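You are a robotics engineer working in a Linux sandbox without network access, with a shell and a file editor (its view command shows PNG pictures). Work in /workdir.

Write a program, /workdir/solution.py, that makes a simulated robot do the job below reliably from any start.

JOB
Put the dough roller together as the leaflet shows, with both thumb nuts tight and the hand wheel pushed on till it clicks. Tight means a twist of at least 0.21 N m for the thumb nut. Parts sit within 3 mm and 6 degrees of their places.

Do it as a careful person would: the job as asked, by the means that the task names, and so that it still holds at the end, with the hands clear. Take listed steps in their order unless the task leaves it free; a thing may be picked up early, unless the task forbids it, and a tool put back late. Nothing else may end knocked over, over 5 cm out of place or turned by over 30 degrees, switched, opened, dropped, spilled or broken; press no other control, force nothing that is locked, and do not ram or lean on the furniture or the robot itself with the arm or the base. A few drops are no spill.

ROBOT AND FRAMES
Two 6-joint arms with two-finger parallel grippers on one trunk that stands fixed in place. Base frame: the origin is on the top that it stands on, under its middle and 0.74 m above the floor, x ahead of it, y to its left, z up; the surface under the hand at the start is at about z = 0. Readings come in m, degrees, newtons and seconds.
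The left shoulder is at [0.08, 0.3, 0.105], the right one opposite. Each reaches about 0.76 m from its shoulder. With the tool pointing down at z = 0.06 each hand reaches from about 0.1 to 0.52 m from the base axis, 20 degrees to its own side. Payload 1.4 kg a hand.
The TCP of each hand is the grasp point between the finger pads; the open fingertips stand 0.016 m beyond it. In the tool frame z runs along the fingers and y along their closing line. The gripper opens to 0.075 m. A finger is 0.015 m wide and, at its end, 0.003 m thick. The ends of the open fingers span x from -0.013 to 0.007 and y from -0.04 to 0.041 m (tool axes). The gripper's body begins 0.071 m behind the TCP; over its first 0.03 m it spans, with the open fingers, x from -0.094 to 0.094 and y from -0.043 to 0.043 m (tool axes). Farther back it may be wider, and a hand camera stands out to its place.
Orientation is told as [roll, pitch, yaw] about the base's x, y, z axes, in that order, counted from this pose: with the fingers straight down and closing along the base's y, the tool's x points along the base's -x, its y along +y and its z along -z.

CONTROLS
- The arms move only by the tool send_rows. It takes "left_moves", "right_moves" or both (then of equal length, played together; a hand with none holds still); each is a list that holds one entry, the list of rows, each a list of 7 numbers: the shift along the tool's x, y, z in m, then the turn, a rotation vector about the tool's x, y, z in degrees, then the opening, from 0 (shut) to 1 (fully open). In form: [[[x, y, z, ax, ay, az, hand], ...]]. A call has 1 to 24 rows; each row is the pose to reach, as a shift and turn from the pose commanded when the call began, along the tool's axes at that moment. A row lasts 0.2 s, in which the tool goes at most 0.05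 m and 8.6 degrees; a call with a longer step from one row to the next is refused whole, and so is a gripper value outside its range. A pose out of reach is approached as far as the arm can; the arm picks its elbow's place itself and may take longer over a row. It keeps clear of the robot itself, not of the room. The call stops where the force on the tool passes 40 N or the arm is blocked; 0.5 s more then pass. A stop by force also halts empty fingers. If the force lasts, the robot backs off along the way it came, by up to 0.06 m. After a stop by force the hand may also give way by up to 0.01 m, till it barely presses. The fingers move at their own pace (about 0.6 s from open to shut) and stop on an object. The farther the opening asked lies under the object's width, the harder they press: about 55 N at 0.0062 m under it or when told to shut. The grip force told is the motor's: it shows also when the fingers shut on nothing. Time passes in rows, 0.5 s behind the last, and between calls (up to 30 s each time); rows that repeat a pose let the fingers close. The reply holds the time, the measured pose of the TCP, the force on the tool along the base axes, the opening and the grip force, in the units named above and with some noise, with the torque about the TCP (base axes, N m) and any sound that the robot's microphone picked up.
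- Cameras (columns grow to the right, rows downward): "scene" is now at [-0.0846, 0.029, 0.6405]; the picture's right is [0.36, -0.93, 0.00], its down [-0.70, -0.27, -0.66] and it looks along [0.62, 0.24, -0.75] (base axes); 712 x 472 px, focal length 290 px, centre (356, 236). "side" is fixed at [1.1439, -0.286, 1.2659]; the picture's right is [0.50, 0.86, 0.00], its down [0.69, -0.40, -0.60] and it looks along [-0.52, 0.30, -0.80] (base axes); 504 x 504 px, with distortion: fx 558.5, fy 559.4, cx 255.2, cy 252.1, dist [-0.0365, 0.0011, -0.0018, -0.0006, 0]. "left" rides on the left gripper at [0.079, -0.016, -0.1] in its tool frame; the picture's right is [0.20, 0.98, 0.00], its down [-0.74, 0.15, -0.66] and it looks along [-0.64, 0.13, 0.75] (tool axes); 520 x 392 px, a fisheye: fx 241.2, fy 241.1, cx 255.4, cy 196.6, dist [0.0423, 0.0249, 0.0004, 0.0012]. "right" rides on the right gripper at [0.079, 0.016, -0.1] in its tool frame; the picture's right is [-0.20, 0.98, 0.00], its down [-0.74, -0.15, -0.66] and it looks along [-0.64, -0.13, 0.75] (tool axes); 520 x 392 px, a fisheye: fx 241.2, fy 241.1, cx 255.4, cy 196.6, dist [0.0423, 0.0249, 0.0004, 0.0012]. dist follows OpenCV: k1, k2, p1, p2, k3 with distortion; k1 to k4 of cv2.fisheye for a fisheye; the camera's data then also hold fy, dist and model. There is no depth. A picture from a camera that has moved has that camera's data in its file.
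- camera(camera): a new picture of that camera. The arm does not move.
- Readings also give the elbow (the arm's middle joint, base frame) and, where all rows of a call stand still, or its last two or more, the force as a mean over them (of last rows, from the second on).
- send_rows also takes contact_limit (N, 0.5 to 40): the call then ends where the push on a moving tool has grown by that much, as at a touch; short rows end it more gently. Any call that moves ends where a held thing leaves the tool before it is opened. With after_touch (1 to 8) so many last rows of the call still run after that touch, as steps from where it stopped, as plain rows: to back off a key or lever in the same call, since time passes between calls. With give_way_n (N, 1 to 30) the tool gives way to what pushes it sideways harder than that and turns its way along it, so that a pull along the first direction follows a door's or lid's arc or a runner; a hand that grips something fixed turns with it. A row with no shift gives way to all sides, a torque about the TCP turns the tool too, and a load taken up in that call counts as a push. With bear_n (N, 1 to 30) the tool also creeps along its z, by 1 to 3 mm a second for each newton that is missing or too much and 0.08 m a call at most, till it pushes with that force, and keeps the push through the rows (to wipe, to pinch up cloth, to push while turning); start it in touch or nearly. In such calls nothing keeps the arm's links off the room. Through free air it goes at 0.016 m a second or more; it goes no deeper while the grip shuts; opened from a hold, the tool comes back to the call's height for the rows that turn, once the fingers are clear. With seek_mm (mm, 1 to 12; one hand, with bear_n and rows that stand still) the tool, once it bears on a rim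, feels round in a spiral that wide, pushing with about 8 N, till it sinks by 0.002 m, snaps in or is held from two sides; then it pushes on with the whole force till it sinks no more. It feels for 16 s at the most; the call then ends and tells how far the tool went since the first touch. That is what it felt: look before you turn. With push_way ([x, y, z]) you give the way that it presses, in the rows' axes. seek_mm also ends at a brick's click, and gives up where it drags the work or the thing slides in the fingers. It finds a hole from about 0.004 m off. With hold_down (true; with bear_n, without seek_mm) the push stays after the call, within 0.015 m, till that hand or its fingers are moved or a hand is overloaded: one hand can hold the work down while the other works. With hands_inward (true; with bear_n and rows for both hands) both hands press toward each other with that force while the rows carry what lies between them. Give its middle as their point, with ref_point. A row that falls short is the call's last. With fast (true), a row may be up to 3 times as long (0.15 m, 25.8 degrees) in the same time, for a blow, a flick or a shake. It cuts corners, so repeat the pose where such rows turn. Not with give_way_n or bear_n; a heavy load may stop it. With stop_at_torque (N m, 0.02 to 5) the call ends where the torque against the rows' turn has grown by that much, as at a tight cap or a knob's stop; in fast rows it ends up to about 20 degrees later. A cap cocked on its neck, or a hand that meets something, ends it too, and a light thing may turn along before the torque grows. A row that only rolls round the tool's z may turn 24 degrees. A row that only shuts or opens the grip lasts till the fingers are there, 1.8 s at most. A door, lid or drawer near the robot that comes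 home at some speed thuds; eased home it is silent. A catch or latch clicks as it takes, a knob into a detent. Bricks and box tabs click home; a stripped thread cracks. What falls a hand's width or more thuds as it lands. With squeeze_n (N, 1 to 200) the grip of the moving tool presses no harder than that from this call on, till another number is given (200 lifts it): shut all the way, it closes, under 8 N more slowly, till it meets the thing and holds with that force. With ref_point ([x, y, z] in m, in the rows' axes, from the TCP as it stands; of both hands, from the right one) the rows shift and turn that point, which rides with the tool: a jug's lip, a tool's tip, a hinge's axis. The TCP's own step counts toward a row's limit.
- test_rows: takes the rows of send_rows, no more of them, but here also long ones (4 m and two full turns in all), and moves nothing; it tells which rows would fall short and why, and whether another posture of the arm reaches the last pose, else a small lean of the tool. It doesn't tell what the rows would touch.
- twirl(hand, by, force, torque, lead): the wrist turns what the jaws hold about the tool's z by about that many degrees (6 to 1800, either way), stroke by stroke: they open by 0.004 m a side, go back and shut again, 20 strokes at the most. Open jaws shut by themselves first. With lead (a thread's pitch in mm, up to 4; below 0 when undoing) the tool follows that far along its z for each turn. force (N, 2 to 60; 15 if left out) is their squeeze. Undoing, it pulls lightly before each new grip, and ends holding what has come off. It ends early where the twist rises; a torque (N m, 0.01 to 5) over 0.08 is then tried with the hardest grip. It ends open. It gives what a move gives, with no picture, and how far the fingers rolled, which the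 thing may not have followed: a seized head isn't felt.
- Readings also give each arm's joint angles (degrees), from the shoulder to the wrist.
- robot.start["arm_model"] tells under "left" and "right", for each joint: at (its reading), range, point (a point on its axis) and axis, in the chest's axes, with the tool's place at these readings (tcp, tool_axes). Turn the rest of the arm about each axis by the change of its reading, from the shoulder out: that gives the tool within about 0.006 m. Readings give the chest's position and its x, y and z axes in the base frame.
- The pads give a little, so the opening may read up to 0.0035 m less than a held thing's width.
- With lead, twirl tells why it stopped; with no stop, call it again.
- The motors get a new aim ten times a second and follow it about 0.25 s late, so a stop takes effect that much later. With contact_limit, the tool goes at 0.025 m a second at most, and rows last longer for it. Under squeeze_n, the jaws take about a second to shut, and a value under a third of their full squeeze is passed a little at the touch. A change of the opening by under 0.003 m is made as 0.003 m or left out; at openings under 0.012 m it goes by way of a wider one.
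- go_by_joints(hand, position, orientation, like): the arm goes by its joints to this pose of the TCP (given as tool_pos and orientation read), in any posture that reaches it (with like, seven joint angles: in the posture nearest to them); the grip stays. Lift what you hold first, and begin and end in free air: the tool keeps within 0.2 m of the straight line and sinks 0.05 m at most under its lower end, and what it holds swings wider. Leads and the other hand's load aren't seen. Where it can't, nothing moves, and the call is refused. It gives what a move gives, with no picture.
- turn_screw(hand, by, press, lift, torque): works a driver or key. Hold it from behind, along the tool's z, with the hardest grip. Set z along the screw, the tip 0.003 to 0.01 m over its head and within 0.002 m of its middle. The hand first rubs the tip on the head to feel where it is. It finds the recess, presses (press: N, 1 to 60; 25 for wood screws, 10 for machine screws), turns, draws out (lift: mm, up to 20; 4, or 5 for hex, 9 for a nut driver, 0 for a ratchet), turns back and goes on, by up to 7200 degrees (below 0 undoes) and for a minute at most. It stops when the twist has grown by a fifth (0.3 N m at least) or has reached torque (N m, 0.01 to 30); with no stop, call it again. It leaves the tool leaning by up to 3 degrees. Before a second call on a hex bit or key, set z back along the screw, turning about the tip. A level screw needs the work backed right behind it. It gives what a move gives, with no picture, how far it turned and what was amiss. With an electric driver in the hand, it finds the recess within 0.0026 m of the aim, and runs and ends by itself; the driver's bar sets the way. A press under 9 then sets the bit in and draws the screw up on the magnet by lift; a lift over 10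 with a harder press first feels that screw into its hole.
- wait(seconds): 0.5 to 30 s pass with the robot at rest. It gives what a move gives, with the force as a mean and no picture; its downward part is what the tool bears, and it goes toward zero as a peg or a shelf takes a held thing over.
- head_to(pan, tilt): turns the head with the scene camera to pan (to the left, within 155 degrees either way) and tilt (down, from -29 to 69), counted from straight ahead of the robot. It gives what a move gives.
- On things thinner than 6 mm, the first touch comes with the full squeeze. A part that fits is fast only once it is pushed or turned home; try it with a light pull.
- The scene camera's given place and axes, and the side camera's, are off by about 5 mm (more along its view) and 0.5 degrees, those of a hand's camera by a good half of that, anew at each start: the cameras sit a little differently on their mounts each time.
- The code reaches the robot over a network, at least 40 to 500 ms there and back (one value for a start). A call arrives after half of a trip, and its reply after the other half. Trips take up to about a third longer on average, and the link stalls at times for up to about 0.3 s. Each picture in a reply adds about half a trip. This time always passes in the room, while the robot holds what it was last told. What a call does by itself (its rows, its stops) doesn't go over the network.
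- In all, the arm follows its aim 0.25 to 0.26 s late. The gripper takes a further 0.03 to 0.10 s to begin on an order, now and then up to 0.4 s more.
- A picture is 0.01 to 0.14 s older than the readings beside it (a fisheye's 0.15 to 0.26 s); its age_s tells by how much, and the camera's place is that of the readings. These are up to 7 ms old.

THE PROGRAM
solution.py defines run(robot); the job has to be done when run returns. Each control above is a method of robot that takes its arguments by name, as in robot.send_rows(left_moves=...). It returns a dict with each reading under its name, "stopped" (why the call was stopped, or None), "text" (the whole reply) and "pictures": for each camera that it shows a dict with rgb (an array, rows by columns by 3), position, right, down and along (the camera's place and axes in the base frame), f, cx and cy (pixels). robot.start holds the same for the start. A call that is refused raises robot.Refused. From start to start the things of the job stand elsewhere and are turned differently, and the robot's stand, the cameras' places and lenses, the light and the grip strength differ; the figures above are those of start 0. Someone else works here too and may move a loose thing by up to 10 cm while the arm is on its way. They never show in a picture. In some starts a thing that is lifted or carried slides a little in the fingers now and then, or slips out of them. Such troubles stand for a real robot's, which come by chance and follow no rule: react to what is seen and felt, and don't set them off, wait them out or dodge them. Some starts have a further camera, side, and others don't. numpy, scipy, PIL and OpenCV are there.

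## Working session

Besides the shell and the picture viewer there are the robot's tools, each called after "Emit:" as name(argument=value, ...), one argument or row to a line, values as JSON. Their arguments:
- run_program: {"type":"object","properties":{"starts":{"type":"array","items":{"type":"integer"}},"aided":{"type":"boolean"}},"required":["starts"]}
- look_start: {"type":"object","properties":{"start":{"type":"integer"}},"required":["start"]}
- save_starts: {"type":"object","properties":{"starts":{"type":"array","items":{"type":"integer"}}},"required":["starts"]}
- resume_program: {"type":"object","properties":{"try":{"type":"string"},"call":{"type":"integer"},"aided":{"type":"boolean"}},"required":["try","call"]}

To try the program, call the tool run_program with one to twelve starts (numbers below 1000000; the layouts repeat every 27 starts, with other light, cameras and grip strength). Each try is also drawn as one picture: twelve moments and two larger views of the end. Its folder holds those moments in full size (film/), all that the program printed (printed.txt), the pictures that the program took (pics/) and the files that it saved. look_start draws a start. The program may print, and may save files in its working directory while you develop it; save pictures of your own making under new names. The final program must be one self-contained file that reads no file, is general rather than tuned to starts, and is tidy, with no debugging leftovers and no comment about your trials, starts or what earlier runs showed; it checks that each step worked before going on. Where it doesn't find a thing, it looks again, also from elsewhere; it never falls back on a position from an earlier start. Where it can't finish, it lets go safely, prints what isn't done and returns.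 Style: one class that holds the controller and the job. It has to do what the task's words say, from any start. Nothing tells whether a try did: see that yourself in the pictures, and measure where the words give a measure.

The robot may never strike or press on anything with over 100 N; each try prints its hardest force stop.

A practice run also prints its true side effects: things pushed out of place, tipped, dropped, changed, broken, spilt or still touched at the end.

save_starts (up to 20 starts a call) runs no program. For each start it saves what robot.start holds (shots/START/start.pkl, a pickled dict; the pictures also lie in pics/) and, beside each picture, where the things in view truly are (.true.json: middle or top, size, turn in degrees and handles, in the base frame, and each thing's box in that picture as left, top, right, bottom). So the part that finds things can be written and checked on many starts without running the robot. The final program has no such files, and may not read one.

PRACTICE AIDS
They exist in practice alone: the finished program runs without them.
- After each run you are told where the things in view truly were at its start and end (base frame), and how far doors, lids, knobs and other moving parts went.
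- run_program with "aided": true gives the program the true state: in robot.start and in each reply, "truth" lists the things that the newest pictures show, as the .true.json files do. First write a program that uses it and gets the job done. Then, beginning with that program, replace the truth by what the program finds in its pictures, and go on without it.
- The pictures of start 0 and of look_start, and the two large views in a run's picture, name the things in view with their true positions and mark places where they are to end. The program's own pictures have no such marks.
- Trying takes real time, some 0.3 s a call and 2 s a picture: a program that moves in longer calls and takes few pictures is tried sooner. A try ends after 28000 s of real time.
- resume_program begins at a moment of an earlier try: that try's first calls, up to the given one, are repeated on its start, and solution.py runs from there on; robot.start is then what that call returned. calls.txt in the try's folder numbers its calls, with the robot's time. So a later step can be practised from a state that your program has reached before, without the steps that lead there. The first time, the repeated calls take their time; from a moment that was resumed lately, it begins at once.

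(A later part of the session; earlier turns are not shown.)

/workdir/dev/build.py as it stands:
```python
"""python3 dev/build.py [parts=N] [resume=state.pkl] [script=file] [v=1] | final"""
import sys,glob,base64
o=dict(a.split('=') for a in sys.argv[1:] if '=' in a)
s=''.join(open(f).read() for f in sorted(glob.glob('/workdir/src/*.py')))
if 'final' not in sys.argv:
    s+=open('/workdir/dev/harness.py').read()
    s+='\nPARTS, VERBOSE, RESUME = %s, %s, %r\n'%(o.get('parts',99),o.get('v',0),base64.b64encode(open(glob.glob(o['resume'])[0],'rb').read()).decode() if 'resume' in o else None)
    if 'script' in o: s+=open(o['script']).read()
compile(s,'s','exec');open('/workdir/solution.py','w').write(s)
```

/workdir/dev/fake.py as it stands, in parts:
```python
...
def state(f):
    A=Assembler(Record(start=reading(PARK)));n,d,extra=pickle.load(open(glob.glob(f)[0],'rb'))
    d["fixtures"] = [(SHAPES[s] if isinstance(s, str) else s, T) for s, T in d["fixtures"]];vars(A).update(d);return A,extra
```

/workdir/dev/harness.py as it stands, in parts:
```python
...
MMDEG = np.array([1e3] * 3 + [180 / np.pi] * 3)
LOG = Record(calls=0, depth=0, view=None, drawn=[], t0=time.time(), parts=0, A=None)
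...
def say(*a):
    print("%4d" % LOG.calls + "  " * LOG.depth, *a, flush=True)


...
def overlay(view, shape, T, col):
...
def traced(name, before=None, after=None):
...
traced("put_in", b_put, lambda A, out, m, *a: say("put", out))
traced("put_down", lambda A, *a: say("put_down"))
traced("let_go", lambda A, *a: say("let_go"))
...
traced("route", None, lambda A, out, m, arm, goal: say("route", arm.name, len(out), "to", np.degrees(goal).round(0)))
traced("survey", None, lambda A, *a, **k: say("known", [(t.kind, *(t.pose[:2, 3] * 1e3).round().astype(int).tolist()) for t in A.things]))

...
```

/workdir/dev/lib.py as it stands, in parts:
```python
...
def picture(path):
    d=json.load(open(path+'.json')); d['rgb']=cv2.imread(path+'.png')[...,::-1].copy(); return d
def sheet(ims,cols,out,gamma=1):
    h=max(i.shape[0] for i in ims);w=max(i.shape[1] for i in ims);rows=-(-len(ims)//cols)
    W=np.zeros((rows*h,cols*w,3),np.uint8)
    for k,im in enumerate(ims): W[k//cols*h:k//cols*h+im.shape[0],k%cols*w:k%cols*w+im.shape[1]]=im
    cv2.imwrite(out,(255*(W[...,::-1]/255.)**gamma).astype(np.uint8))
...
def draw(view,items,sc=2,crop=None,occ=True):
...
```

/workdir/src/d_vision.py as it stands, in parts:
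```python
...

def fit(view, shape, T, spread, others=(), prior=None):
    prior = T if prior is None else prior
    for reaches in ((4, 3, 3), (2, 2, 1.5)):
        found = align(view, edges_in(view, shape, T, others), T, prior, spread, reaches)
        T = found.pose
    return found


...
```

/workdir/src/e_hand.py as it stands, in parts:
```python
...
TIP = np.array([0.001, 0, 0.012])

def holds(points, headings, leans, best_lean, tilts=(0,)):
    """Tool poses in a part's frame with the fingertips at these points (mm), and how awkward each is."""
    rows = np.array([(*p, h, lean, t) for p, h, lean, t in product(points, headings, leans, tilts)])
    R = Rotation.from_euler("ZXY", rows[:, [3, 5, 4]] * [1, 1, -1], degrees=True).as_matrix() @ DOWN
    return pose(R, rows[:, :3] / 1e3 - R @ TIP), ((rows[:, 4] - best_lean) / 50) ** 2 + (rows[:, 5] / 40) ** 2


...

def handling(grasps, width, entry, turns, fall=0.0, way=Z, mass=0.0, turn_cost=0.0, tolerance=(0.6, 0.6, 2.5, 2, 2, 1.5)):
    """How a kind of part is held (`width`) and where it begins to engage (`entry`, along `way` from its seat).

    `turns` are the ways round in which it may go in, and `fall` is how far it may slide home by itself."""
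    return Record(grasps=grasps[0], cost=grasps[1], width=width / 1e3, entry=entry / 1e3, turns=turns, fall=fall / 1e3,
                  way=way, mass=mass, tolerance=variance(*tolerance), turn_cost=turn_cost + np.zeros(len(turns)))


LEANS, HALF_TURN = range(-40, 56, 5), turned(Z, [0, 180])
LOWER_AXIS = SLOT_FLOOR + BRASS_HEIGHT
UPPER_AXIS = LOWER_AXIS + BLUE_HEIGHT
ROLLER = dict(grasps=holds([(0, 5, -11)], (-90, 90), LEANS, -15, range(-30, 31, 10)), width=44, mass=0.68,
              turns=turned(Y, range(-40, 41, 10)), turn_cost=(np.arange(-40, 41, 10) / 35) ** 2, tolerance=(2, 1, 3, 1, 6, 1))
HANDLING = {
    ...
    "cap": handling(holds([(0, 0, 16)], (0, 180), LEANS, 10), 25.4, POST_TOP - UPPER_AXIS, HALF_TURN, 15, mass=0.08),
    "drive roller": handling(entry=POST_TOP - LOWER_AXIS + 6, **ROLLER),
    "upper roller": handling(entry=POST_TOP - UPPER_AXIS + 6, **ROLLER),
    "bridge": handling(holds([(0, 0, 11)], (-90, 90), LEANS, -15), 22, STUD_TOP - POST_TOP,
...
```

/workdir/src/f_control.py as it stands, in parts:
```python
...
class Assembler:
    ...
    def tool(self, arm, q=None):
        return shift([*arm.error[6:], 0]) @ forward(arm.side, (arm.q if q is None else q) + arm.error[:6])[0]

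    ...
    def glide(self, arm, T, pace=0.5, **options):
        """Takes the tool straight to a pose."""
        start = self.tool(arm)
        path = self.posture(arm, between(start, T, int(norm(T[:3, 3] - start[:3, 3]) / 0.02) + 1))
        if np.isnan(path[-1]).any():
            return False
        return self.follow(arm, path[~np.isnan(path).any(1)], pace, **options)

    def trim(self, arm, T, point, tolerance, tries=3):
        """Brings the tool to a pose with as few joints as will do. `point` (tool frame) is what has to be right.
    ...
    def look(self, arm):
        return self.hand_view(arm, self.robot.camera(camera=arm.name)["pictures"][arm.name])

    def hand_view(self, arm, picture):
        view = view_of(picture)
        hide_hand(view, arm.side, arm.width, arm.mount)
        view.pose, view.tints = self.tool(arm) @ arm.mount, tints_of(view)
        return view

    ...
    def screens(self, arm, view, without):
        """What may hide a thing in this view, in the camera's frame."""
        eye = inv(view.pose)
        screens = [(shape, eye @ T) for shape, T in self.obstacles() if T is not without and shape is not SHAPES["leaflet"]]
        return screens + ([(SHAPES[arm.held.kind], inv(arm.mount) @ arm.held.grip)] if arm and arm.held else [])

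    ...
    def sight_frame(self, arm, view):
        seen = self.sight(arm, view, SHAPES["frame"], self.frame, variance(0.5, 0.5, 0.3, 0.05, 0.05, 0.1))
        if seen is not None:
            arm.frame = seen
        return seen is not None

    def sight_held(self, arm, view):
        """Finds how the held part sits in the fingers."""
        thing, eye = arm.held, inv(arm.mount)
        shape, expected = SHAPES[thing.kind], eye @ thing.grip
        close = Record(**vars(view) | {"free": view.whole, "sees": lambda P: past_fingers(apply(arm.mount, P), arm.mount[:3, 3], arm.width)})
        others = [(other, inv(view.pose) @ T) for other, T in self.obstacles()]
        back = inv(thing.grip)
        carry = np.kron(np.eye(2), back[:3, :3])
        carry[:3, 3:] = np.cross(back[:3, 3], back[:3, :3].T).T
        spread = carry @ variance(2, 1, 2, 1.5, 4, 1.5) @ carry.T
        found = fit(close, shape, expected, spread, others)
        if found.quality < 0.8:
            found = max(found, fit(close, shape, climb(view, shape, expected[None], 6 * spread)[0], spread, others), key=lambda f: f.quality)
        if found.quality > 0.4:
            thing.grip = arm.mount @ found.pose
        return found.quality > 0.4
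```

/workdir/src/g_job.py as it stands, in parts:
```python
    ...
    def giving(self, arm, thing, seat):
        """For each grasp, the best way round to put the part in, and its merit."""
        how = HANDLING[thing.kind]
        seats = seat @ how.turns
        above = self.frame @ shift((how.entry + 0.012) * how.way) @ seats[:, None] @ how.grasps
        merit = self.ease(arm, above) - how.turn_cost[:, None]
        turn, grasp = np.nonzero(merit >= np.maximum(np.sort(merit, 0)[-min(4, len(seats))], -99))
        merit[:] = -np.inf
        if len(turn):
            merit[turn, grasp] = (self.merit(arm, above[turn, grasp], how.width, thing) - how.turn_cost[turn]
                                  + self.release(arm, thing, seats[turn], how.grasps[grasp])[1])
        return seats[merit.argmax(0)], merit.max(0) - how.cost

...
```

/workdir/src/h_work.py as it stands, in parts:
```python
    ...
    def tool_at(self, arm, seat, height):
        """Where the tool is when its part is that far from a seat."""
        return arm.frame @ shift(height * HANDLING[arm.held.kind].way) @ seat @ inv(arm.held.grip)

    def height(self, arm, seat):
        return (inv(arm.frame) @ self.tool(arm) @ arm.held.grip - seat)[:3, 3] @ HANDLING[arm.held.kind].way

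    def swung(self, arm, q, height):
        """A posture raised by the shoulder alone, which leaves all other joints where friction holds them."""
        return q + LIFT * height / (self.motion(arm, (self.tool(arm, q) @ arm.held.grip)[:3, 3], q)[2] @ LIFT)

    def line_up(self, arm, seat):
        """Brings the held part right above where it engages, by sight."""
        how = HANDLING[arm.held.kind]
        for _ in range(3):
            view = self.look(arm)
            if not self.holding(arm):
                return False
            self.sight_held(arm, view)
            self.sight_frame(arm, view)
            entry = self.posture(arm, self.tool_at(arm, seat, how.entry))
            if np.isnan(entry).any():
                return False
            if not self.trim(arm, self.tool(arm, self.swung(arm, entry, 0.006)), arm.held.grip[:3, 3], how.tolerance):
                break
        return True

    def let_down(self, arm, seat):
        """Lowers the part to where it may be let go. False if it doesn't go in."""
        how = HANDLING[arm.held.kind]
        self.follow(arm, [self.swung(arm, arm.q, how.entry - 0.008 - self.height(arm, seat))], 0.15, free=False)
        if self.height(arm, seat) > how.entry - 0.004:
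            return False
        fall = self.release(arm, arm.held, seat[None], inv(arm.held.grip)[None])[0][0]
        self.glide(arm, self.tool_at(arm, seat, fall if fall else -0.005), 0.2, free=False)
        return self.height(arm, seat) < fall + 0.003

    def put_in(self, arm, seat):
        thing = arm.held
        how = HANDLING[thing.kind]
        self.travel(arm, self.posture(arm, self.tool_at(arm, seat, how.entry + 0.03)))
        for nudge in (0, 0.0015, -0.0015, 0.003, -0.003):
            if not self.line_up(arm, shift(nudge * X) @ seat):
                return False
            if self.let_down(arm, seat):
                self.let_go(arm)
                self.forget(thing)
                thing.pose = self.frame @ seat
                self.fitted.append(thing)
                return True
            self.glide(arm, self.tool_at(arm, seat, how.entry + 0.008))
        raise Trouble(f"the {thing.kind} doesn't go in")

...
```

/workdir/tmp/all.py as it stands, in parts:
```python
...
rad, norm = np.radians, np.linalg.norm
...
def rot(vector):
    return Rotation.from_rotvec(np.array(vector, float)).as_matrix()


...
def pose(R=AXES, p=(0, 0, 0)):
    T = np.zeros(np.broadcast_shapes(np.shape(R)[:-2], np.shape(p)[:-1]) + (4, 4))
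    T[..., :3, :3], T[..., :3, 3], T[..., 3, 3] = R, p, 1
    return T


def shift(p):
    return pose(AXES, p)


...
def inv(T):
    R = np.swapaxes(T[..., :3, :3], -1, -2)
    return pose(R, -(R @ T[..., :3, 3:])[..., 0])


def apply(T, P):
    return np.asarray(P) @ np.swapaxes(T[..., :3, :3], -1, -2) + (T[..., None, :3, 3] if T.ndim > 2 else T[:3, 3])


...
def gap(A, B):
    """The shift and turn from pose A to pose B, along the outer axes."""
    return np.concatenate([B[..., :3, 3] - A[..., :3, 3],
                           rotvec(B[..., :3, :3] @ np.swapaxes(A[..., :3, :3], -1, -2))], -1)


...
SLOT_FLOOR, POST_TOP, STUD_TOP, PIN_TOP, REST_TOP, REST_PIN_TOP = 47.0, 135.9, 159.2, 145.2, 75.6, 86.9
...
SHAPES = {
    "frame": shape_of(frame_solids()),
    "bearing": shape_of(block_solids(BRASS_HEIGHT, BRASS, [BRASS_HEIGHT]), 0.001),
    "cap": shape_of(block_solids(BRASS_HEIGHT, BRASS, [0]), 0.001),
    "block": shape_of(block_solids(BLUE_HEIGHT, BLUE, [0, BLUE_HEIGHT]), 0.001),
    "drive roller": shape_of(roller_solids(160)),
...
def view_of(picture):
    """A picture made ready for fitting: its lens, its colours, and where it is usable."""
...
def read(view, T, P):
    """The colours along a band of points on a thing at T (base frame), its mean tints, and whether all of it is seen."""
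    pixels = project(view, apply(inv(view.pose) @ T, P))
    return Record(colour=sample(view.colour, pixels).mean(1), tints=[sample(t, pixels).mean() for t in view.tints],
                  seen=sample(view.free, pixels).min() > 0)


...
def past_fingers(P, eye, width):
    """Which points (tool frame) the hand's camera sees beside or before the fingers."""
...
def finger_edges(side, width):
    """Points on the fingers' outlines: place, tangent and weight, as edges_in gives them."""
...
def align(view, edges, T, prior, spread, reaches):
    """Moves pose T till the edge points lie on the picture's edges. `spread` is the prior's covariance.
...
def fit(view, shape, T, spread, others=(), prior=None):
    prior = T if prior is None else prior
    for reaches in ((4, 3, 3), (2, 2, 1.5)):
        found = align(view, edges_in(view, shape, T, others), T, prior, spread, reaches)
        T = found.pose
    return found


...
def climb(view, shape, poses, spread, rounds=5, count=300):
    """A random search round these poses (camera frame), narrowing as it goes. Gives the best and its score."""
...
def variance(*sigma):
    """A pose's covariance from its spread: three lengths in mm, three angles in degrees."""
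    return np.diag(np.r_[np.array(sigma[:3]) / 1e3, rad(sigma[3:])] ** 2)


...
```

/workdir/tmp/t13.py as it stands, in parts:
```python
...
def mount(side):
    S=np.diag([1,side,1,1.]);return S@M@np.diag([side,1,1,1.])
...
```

View /workdir/tmp/a.png

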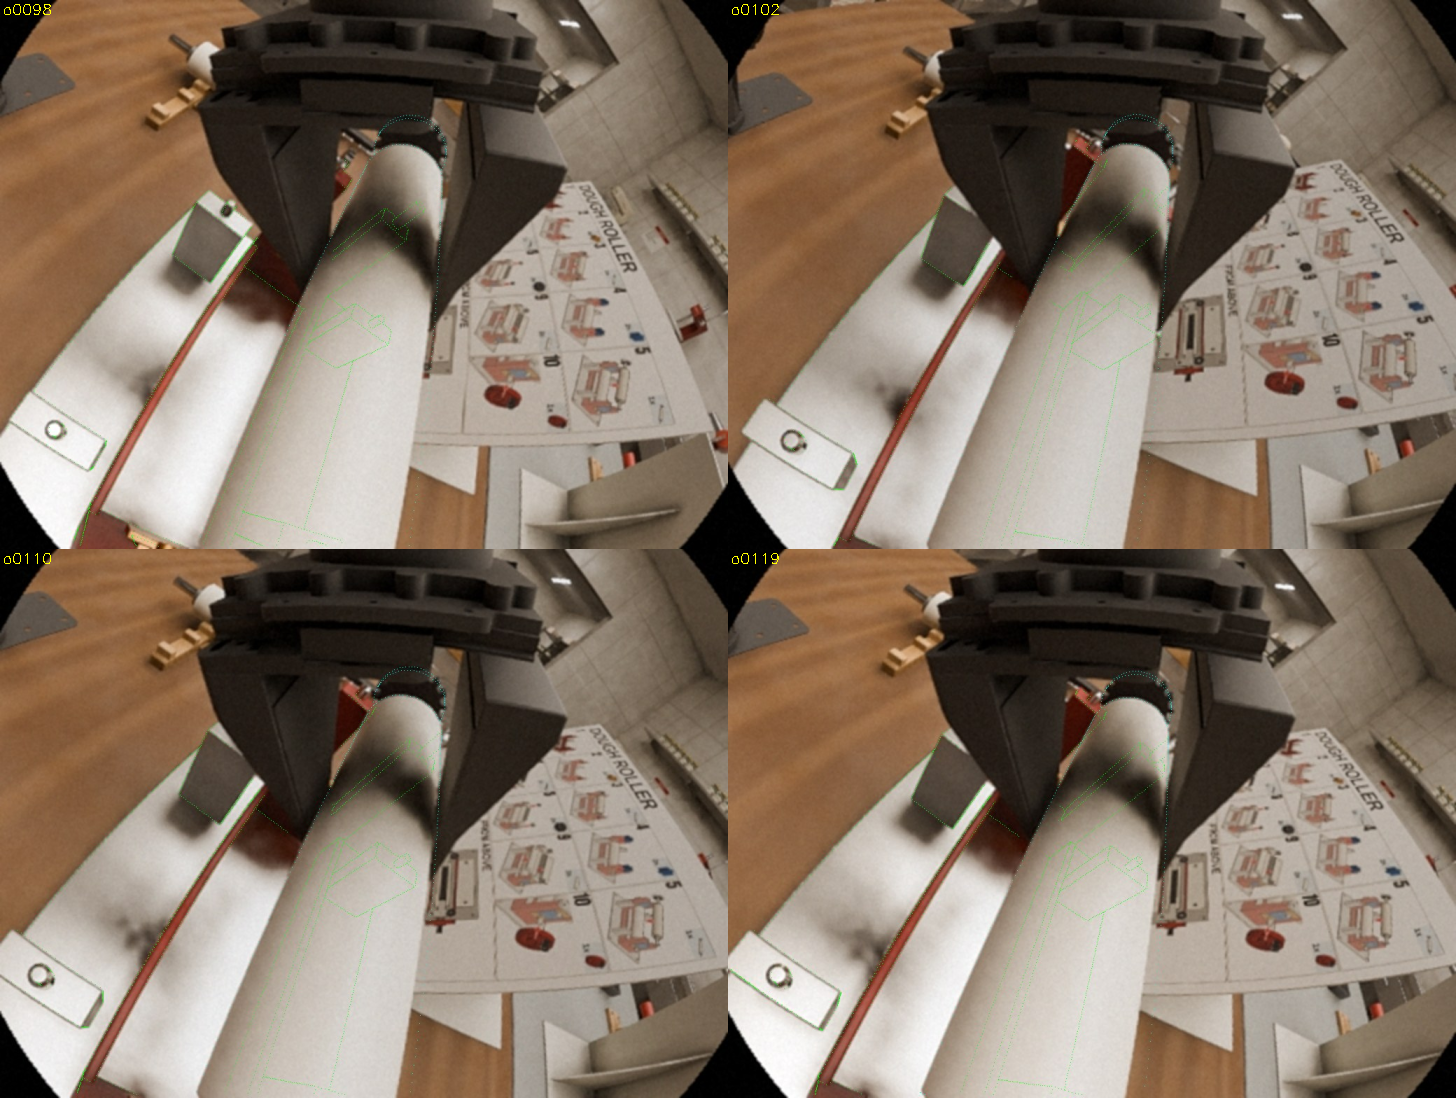

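```bash
cd /workdir; ls runs/018_start0/pics/*left.png | tr '\n' ' '; cat > tmp/u21.py <<'E'
exec(open('dev/fake.py').read())
A,extra=state('runs/018_start0/s0095*');arm=A.arms[0];th=arm.held;ims=[]
print((gap(np.eye(4),inv(th.grip))*[1e3,1e3,1e3,57.3,57.3,57.3]))
for f in sorted(glob.glob('runs/018_start0/pics/*left.png'))[1:5:3]:
    v=A.hand_view(arm,picture(f[:-4]));shape=SHAPES[th.kind];exp=inv(arm.mount)@th.grip
    close = Record(**vars(v) | {"free": v.whole, "sees": lambda P: past_fingers(apply(arm.mount, P), arm.mount[:3, 3], arm.width)})
    res=[]
    for a in range(-12,13,2):
      for dz in (-4,0,4):
        T0=inv(arm.mount)@shift(dz*1e-3*Z)@pose(rot(rad(a)*Y))@th.grip
        r=fit(close,shape,T0,variance(3,5,3,3,1,3));res.append((r.quality,a,dz,r.pose))
    res.sort(key=lambda r:-r[0])
    for r in res[:3]: print(r[:3],gap(th.grip,arm.mount@r[3])*[1e3,1e3,1e3,57.3,57.3,57.3])
    ims.append(draw(close,[(shape,res[0][3])],1.5))
sheet(ims,2,'tmp/a.png')
E
python3 tmp/u21.py
```

```text
runs/018_start0/pics/116_left.png runs/018_start0/pics/125_left.png runs/018_start0/pics/129_left.png runs/018_start0/pics/135_left.png runs/018_start0/pics/139_left.png runs/018_start0/pics/141_left.png runs/018_start0/pics/147_left.png runs/018_start0/pics/149_left.png runs/018_start0/pics/153_left.png runs/018_start0/pics/156_left.png runs/018_start0/pics/160_left.png runs/018_start0/pics/162_left.png [  -1.9581    5.9541    0.1051 -120.197   119.2819   -5.2458]
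(np.float64(0.7096242659486655), 2, -4) [-0.8899  0.3283 -3.1869 -0.0767  2.4621 -0.7294]
(np.float64(0.7085492679479237), 4, -4) [-1.0368  0.3028 -3.2455 -0.0943  2.5458 -0.7658]
(np.float64(0.7045993953114319), 6, 0) [-2.643   0.423  -2.7337 -0.1155  2.7292 -0.8202]
(np.float64(0.6918281580680348), 4, 0) [-2.1688  0.7046 -2.229  -0.086   3.0174 -0.7033]
(np.float64(0.6885454306519911), 2, -4) [-1.2092  0.6752 -2.5752 -0.0745  2.9096 -0.7148]
(np.float64(0.6815055981619985), 2, 0) [-1.732   0.7374 -2.2485 -0.0713  2.8927 -0.6774]
```

View /workdir/tmp/a.png

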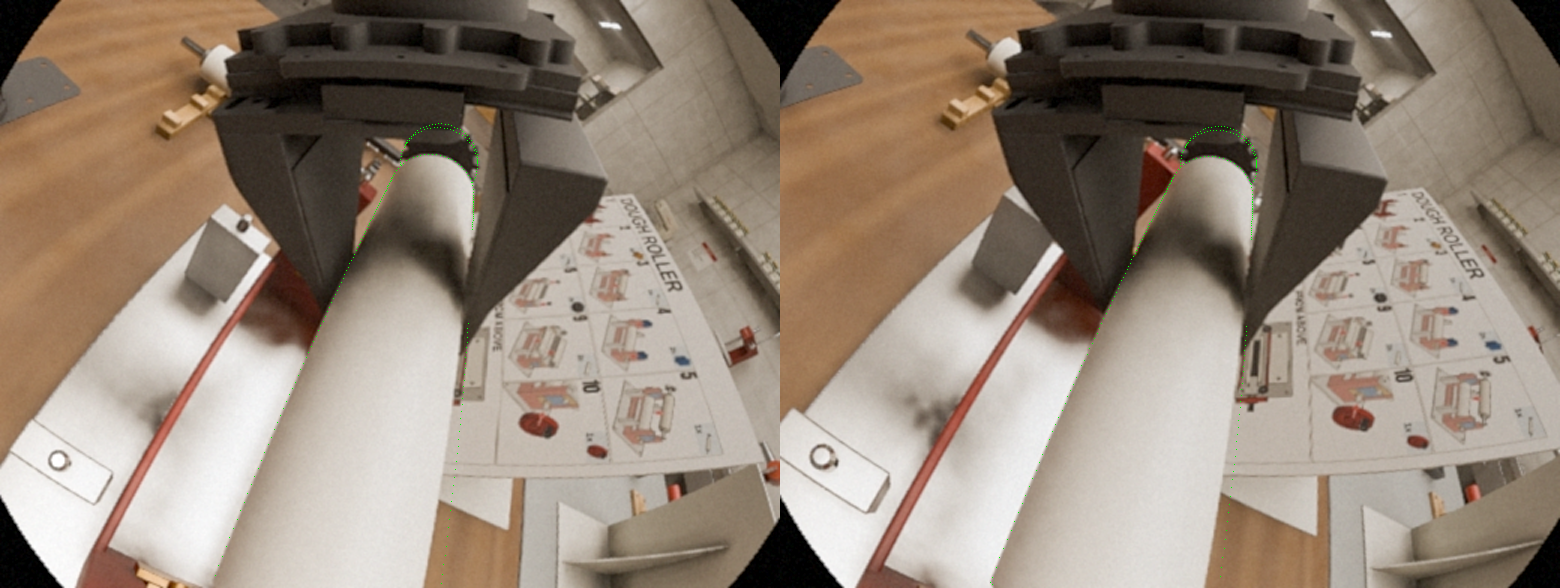

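```bash
cd /workdir; python3 - <<'E'
s=open('/workdir/src/d_vision.py').read()
s=s.replace('''def fit(view, shape, T, spread, others=(), prior=None):
    prior = T if prior is None else prior
    for reaches in ((4, 3, 3), (2, 2, 1.5)):
''','''def fit(view, shape, T, spread, others=(), prior=None, wide=False):
    prior = T if prior is None else prior
    for reaches in [(14, 10, 7)] * wide + [(4, 3, 3), (2, 2, 1.5)]:
''')
open('/workdir/src/d_vision.py','w').write(s)
E
cat > tmp/u21.py <<'E'
exec(open('dev/fake.py').read())
ims=[]
for run,st in (('018','0095'),('016','0087')):
  A,extra=state(f'runs/{run}_start0/s{st}*');arm=A.arms[0];th=arm.held
  for f in sorted(glob.glob(f'runs/{run}_start0/pics/*left.png'))[1:12:3]:
    v=A.hand_view(arm,picture(f[:-4]));shape=SHAPES[th.kind];exp=inv(arm.mount)@th.grip
    close = Record(**vars(v) | {"free": v.whole, "sees": lambda P: past_fingers(apply(arm.mount, P), arm.mount[:3, 3], arm.width)})
    r=fit(close,shape,exp,variance(2,3,2,3,1,2),wide=True)
    print(round(r.quality,2),gap(th.grip,arm.mount@r.pose)*[1e3,1e3,1e3,57.3,57.3,57.3])
  ims.append(draw(close,[(shape,r.pose)],1.3))
sheet(ims,2,'tmp/a.png')
E
python3 tmp/u21.py
```

```text
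0.83 [-1.6413  1.9029  0.5789  0.0226  0.1923  0.2583]
0.79 [-0.5963  1.9094  0.214   0.0138  0.8985  0.1586]
0.87 [-0.0094  1.9377 -0.2836  0.0048  2.0854  0.0555]
0.6 [-4.197   0.1468 -4.1335  0.1909  0.9865  2.156 ]
0.93 [ 0.0131  1.9292 -0.2651 -0.0391  0.1267 -0.142 ]
0.92 [-0.1473  1.9239 -0.3114 -0.0642  0.5387 -0.2362]
0.92 [-0.0307  1.9311 -0.2087 -0.071   0.0681 -0.2611]
0.93 [-0.0208  1.9282 -0.092  -0.0683 -0.5281 -0.2516]
```

```bash
cd /workdir; cat > tmp/u22.py <<'E'
exec(open('dev/fake.py').read())
for run,st,ks,w in (('018','0095',(0,),.0748),('018','0095',(1,2,5),.0435),('016','0087',(2,5),.0433),('012','0016',(0,1),.075),('012','0016',(3,4,8),.025),('012','0016',(11,12),.0321)):
  A,extra=state(f'runs/{run}_start0/s{st}*');arm=A.arms[0]
  for k in ks:
    f=sorted(glob.glob(f'runs/{run}_start0/pics/*left.png'))[k];v=view_of(picture(f[:-4]))
    P,t,wt=finger_edges(1,w);n=len(P)//2;out=[]
    for s in (slice(0,n),slice(n,None)):
        T=inv(arm.mount);r=align(v,(P[s],t[s],wt[s]),T,T,variance(.05,3,.05,.01,.01,.01),(8,5,3,2,1.5));out.append('%.2f q%.2f'%((arm.mount@r.pose)[1,3]*1e3,r.quality))
    print(f,w,out)
E
python3 tmp/u22.py
```

```text
runs/018_start0/pics/116_left.png 0.0748 ['-0.04 q0.97', '0.01 q0.93']
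runs/018_start0/pics/125_left.png 0.0435 ['-0.04 q0.74', '-0.09 q0.88']
runs/018_start0/pics/129_left.png 0.0435 ['-0.14 q0.73', '-0.10 q0.88']
runs/018_start0/pics/141_left.png 0.0435 ['-0.01 q0.65', '-0.09 q0.81']
runs/016_start0/pics/121_left.png 0.0433 ['0.04 q0.66', '-0.15 q0.82']
runs/016_start0/pics/138_left.png 0.0433 ['-0.01 q0.73', '-0.11 q0.82']
runs/012_start0/pics/000_left.png 0.075 ['-0.01 q1.00', '-0.01 q1.00']
runs/012_start0/pics/013_left.png 0.075 ['-0.01 q0.97', '-0.05 q1.00']
runs/012_start0/pics/031_left.png 0.025 ['-0.02 q0.85', '-0.08 q0.85']
runs/012_start0/pics/038_left.png 0.025 ['-0.02 q0.85', '-0.10 q0.83']
runs/012_start0/pics/078_left.png 0.025 ['-0.05 q0.92', '-0.21 q0.94']
runs/012_start0/pics/102_left.png 0.0321 ['-0.14 q0.94', '-0.12 q0.87']
runs/012_start0/pics/108_left.png 0.0321 ['-0.10 q1.00', '-0.10 q0.82']
```

```bash
cd /workdir; python3 - <<'E'
s=open('/workdir/src/e_hand.py').read()
s=s.replace("def holds(points, headings, leans, best_lean, tilts=(0,)):","def holds(points, headings, leans, best_lean, tilts=(0,), tip=TIP):").replace("rows[:, :3] / 1e3 - R @ TIP)","rows[:, :3] / 1e3 - R @ tip)")
s=s.replace("holds([(0, 5, -11)], (-90, 90), LEANS, -15, range(-30, 31, 10)), width=44, mass=0.68,","holds([(0, 0, 0)], (-90, 90), LEANS, -15, range(-30, 31, 10), 0 * TIP), width=44, entry=9, mass=0.68,")
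s=s.replace("tolerance=(2, 1, 3, 1, 6, 1))","tolerance=(0.8, 0.8, 2.5, 0.7, 6, 0.5))")
s=s.replace("handling(entry=POST_TOP - LOWER_AXIS + 6, **ROLLER)","handling(above=POST_TOP - LOWER_AXIS + 20, **ROLLER)").replace("handling(entry=POST_TOP - UPPER_AXIS + 6, **ROLLER)","handling(above=POST_TOP - UPPER_AXIS + 25, **ROLLER)")
s=s.replace("turn_cost=0.0, tolerance=","turn_cost=0.0, above=None, tolerance=").replace("way=way, mass=mass,","way=way, mass=mass, above=(above or entry + 28) / 1e3,")
open('/workdir/src/e_hand.py','w').write(s)
s=open('/workdir/src/g_job.py').read()
s=s.replace("shift((how.entry + 0.012) * how.way)","shift((how.above - 0.01) * how.way)")
open('/workdir/src/g_job.py','w').write(s)
s=open('/workdir/src/f_control.py').read()
s=s.replace('''            found = max(found, fit(close, shape, climb(view, shape, expected[None], 6 * spread)[0], spread, others), key=lambda f: f.quality)
''','''            found = max(found, fit(close, shape, expected, spread, others, wide=True),
                        fit(close, shape, climb(view, shape, expected[None], 6 * spread)[0], spread, others), key=lambda f: f.quality)
''').replace("found.quality > 0.4","found.quality > 0.55")
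open('/workdir/src/f_control.py','w').write(s)
s=open('/workdir/src/h_work.py').read()
s=s.replace("self.tool_at(arm, seat, how.entry + 0.03)))","self.tool_at(arm, seat, how.above)))")
s=s.replace('''            if not self.trim(arm, self.tool(arm, self.swung(arm, entry, 0.006)), arm.held.grip[:3, 3], how.tolerance):
                break
''','''            hover = self.tool(arm, self.swung(arm, entry, 0.006))
            if self.height(arm, seat) > how.entry + 0.015:
                self.glide(arm, hover)
            elif not self.trim(arm, hover, arm.held.grip[:3, 3], how.tolerance):
                break
''').replace("for _ in range(3):\n            view","for _ in range(4):\n            view").replace("< fall + 0.003","< fall + 0.0045")
s=s.replace('''                self.fitted.append(thing)
''','''                self.fitted.append(thing)
                self.inspect(arm, thing)
''')
s=s.replace('''    def put_in(''','''    def inspect(self, arm, thing):
        """How far a fitted part is from its seat, by sight; None if it isn't seen there."""
        view = self.look(arm)
        self.sight_frame(arm, view)
        expected = inv(view.pose) @ arm.frame @ inv(self.frame) @ thing.pose
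        found = fit(view, SHAPES[thing.kind], expected, variance(2, 3, 4, 3, 3, 2), self.screens(arm, view, thing.pose))
        return gap(view.pose @ expected, view.pose @ found.pose) if found.quality > 0.5 else None

    def put_in(''')
open('/workdir/src/h_work.py','w').write(s)
s=open('/workdir/dev/harness.py').read()
s=s.replace('''traced("put_down"''','''def a_inspect(A, out, memo, arm, thing):
    say("inspect", thing.kind, "q %.2f n %d" % (LOG.fit.quality, LOG.fit.support), None if out is None else out * MMDEG)
    overlay(LOG.last, SHAPES[thing.kind], LOG.fit.pose, 1)
traced("inspect", None, a_inspect)
traced("hand_view", None, lambda A, out, *a: setattr(LOG, "last", out))
traced("put_down"''')
s=s.replace('''say("known", [(t.kind, *(t.pose[:2, 3] * 1e3).round().astype(int).tolist()) for t in A.things])''','''say("known", " ".join("%s(%d,%d)" % (t.kind[:5], *t.pose[:2, 3] * 1e3) for t in A.things))''')
open('/workdir/dev/harness.py','w').write(s)
E
python3 tmp/u15.py 1 3; python3 dev/build.py parts=6 v=0 resume='runs/012_start0/s0075*'
```

```text
1 1s beari:L-0.7f15 beari:R-0.9f15 drive:L-0.2 block:L-0.4f6 block:R-1.4f0 upper:L-0.1 cap:L-2.6f15 cap:R-0.8f15 bridg:L-1.9f3 nut:L-0.2 nut:L-0.3 plate:L-2.1f3 plate:L-inf(give-1.0 take-inf) wheel:R-1.2
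3 1s beari:L-0.7f15 beari:R-0.9f15 drive:L-0.2 block:L-0.4f6 block:L-0.9f0 upper:L-0.1 cap:L-2.1f15 cap:L-0.5f15 bridg:L-1.7f3 nut:L-0.2 nut:L-0.2 plate:L-1.7f3 plate:R-2.6>L-1.0f3 wheel:R-1.2
```

Emit:
resume_program(
  try="012_start0",
  call=75,
)

```text
start 0: the program ran to its end; ended at 306 s after 60 calls; force stops 0; side effects: dr lower is still touched; picture: runs/019_start0/film.png
truly, at the start (base frame, m): 
truly, at the end (base frame, m): 
-0.92 -0.52] -> [ 0.05 -0.02  0.06 -0.6  -0.52 -0.23]
 125     held True q 0.86 n 161 [-0.   -0.02  0.02 -0.   -0.    0.02]
 125     sight left frame q 0.55 n 250 [ 0.36  0.21  1.01 -0.03 -0.14 -0.18] err [ 0.88  0.08  0.01 -4.23 -1.35 -0.05] [-13.56   2.32]
 125     trim False [ 0.08  0.01 -0.14 -0.51 -0.54 -0.3 ] -> [ 0.08  0.01 -0.14 -0.51 -0.54 -0.3 ]
 125     let_down from [ 3.35  0.17 15.15  0.52 -0.49  0.3 ]
 126     let_down False at [ 4.25 -0.35  5.42  0.73  0.92  0.06] F [-2.  0. -6.] w 43.3
 128     held True q 0.85 n 160 [ 0.02  0.01 -0.02  0.    0.   -0.01]
 128     sight left frame q 0.67 n 312 [ 0.21 -0.4   1.07 -0.14 -0.17 -0.03] err [ 0.89  0.1   0.01 -4.23 -1.33 -0.04] [-13.54   2.29]
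 129     trim True [-2.47  0.15 -2.33 -0.18 -0.77  0.27] -> [ 0.38  0.3   0.37  0.12 -1.86 -0.03]
 130     held True q 0.86 n 162 [-0.03 -0.02 -0.12 -0.   -0.08  0.02]
 130     sight left frame q 0.66 n 328 [ 0.17  0.06 -0.61 -0.04  0.16  0.19] err [ 0.88  0.07  0.03 -4.24 -1.34 -0.02] [-13.52   2.31]
 132     trim True [ 0.91  0.62 -1.5   0.15 -1.51  0.17] -> [-0.62  0.15  0.34 -0.23 -1.54  0.04]
 133     held True q 0.85 n 160 [-0.   -0.03 -0.06 -0.    0.03 -0.01]
 133     sight left frame q 0.73 n 362 [ 0.08 -0.01 -0.43 -0.01  0.17 -0.01] err [ 0.88  0.03  0.06 -4.26 -1.34 -0.02] [-13.49   2.3 ]
 133     trim False [-0.65  0.05  0.39 -0.17 -1.51 -0.15] -> [-0.65  0.05  0.39 -0.17 -1.51 -0.15]
 133     let_down from [-1.83 -0.24 14.62  0.17  0.46  0.15]
 134     let_down False at [ 0.05 -0.84 10.22  0.36  0.87 -0.13] F [-2. -0. -2.] w 43.3
Traceback (most recent call last):
  File "solution.py", line 1478, in run
    script(A, extra)
    ~~~~~~^^^^^^^^^^
  File "solution.py", line 1494, in script
    A.work()
    ~~~~~~^^
  File "solution.py", line 1318, in work
    self.fit_part(kind, seat)
    ~~~~~~~~~~~~~^^^^^^^^^^^^
  File "solution.py", line 1373, in g
    out = f(self, *a, **k)
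  File "solution.py", line 1310, in fit_part
    elif self.put_in(plan.arm, plan.seat):
         ~~~~~~~~~~~^^^^^^^^^^^^^^^^^^^^^
  File "solution.py", line 1373, in g
    out = f(self, *a, **k)
  File "solution.py", line 1264, in put_in
    raise Trouble(f"the {thing.kind} doesn't go in")
<run_path>.Trouble: the drive roller doesn't go in
 135 lead [array([[-0.49, -1.06, -1.25, -0.86, -1.18, -0.45],
       [ 0.57,  1.22,  0.94,  2.05,  1.25,  1.04]]), array([[-0.32, -0.88, -1.2 , -1.  , -0.9 , -0.75],
       [ 0.56,  1.14,  0.7 ,  1.33,  1.1 ,  0.8 ]])] clock 306.4 real 285
```

```bash
cd /workdir && ls && wc -l src/*
```

```text
dev
pics
runs
shots
solution.py
src
start0
tmp
  135 src/a_geom.py
  134 src/b_shape.py
   76 src/c_models.py
  271 src/d_vision.py
   97 src/e_hand.py
  278 src/f_control.py
  157 src/g_job.py
  174 src/h_work.py
 1322 total
```

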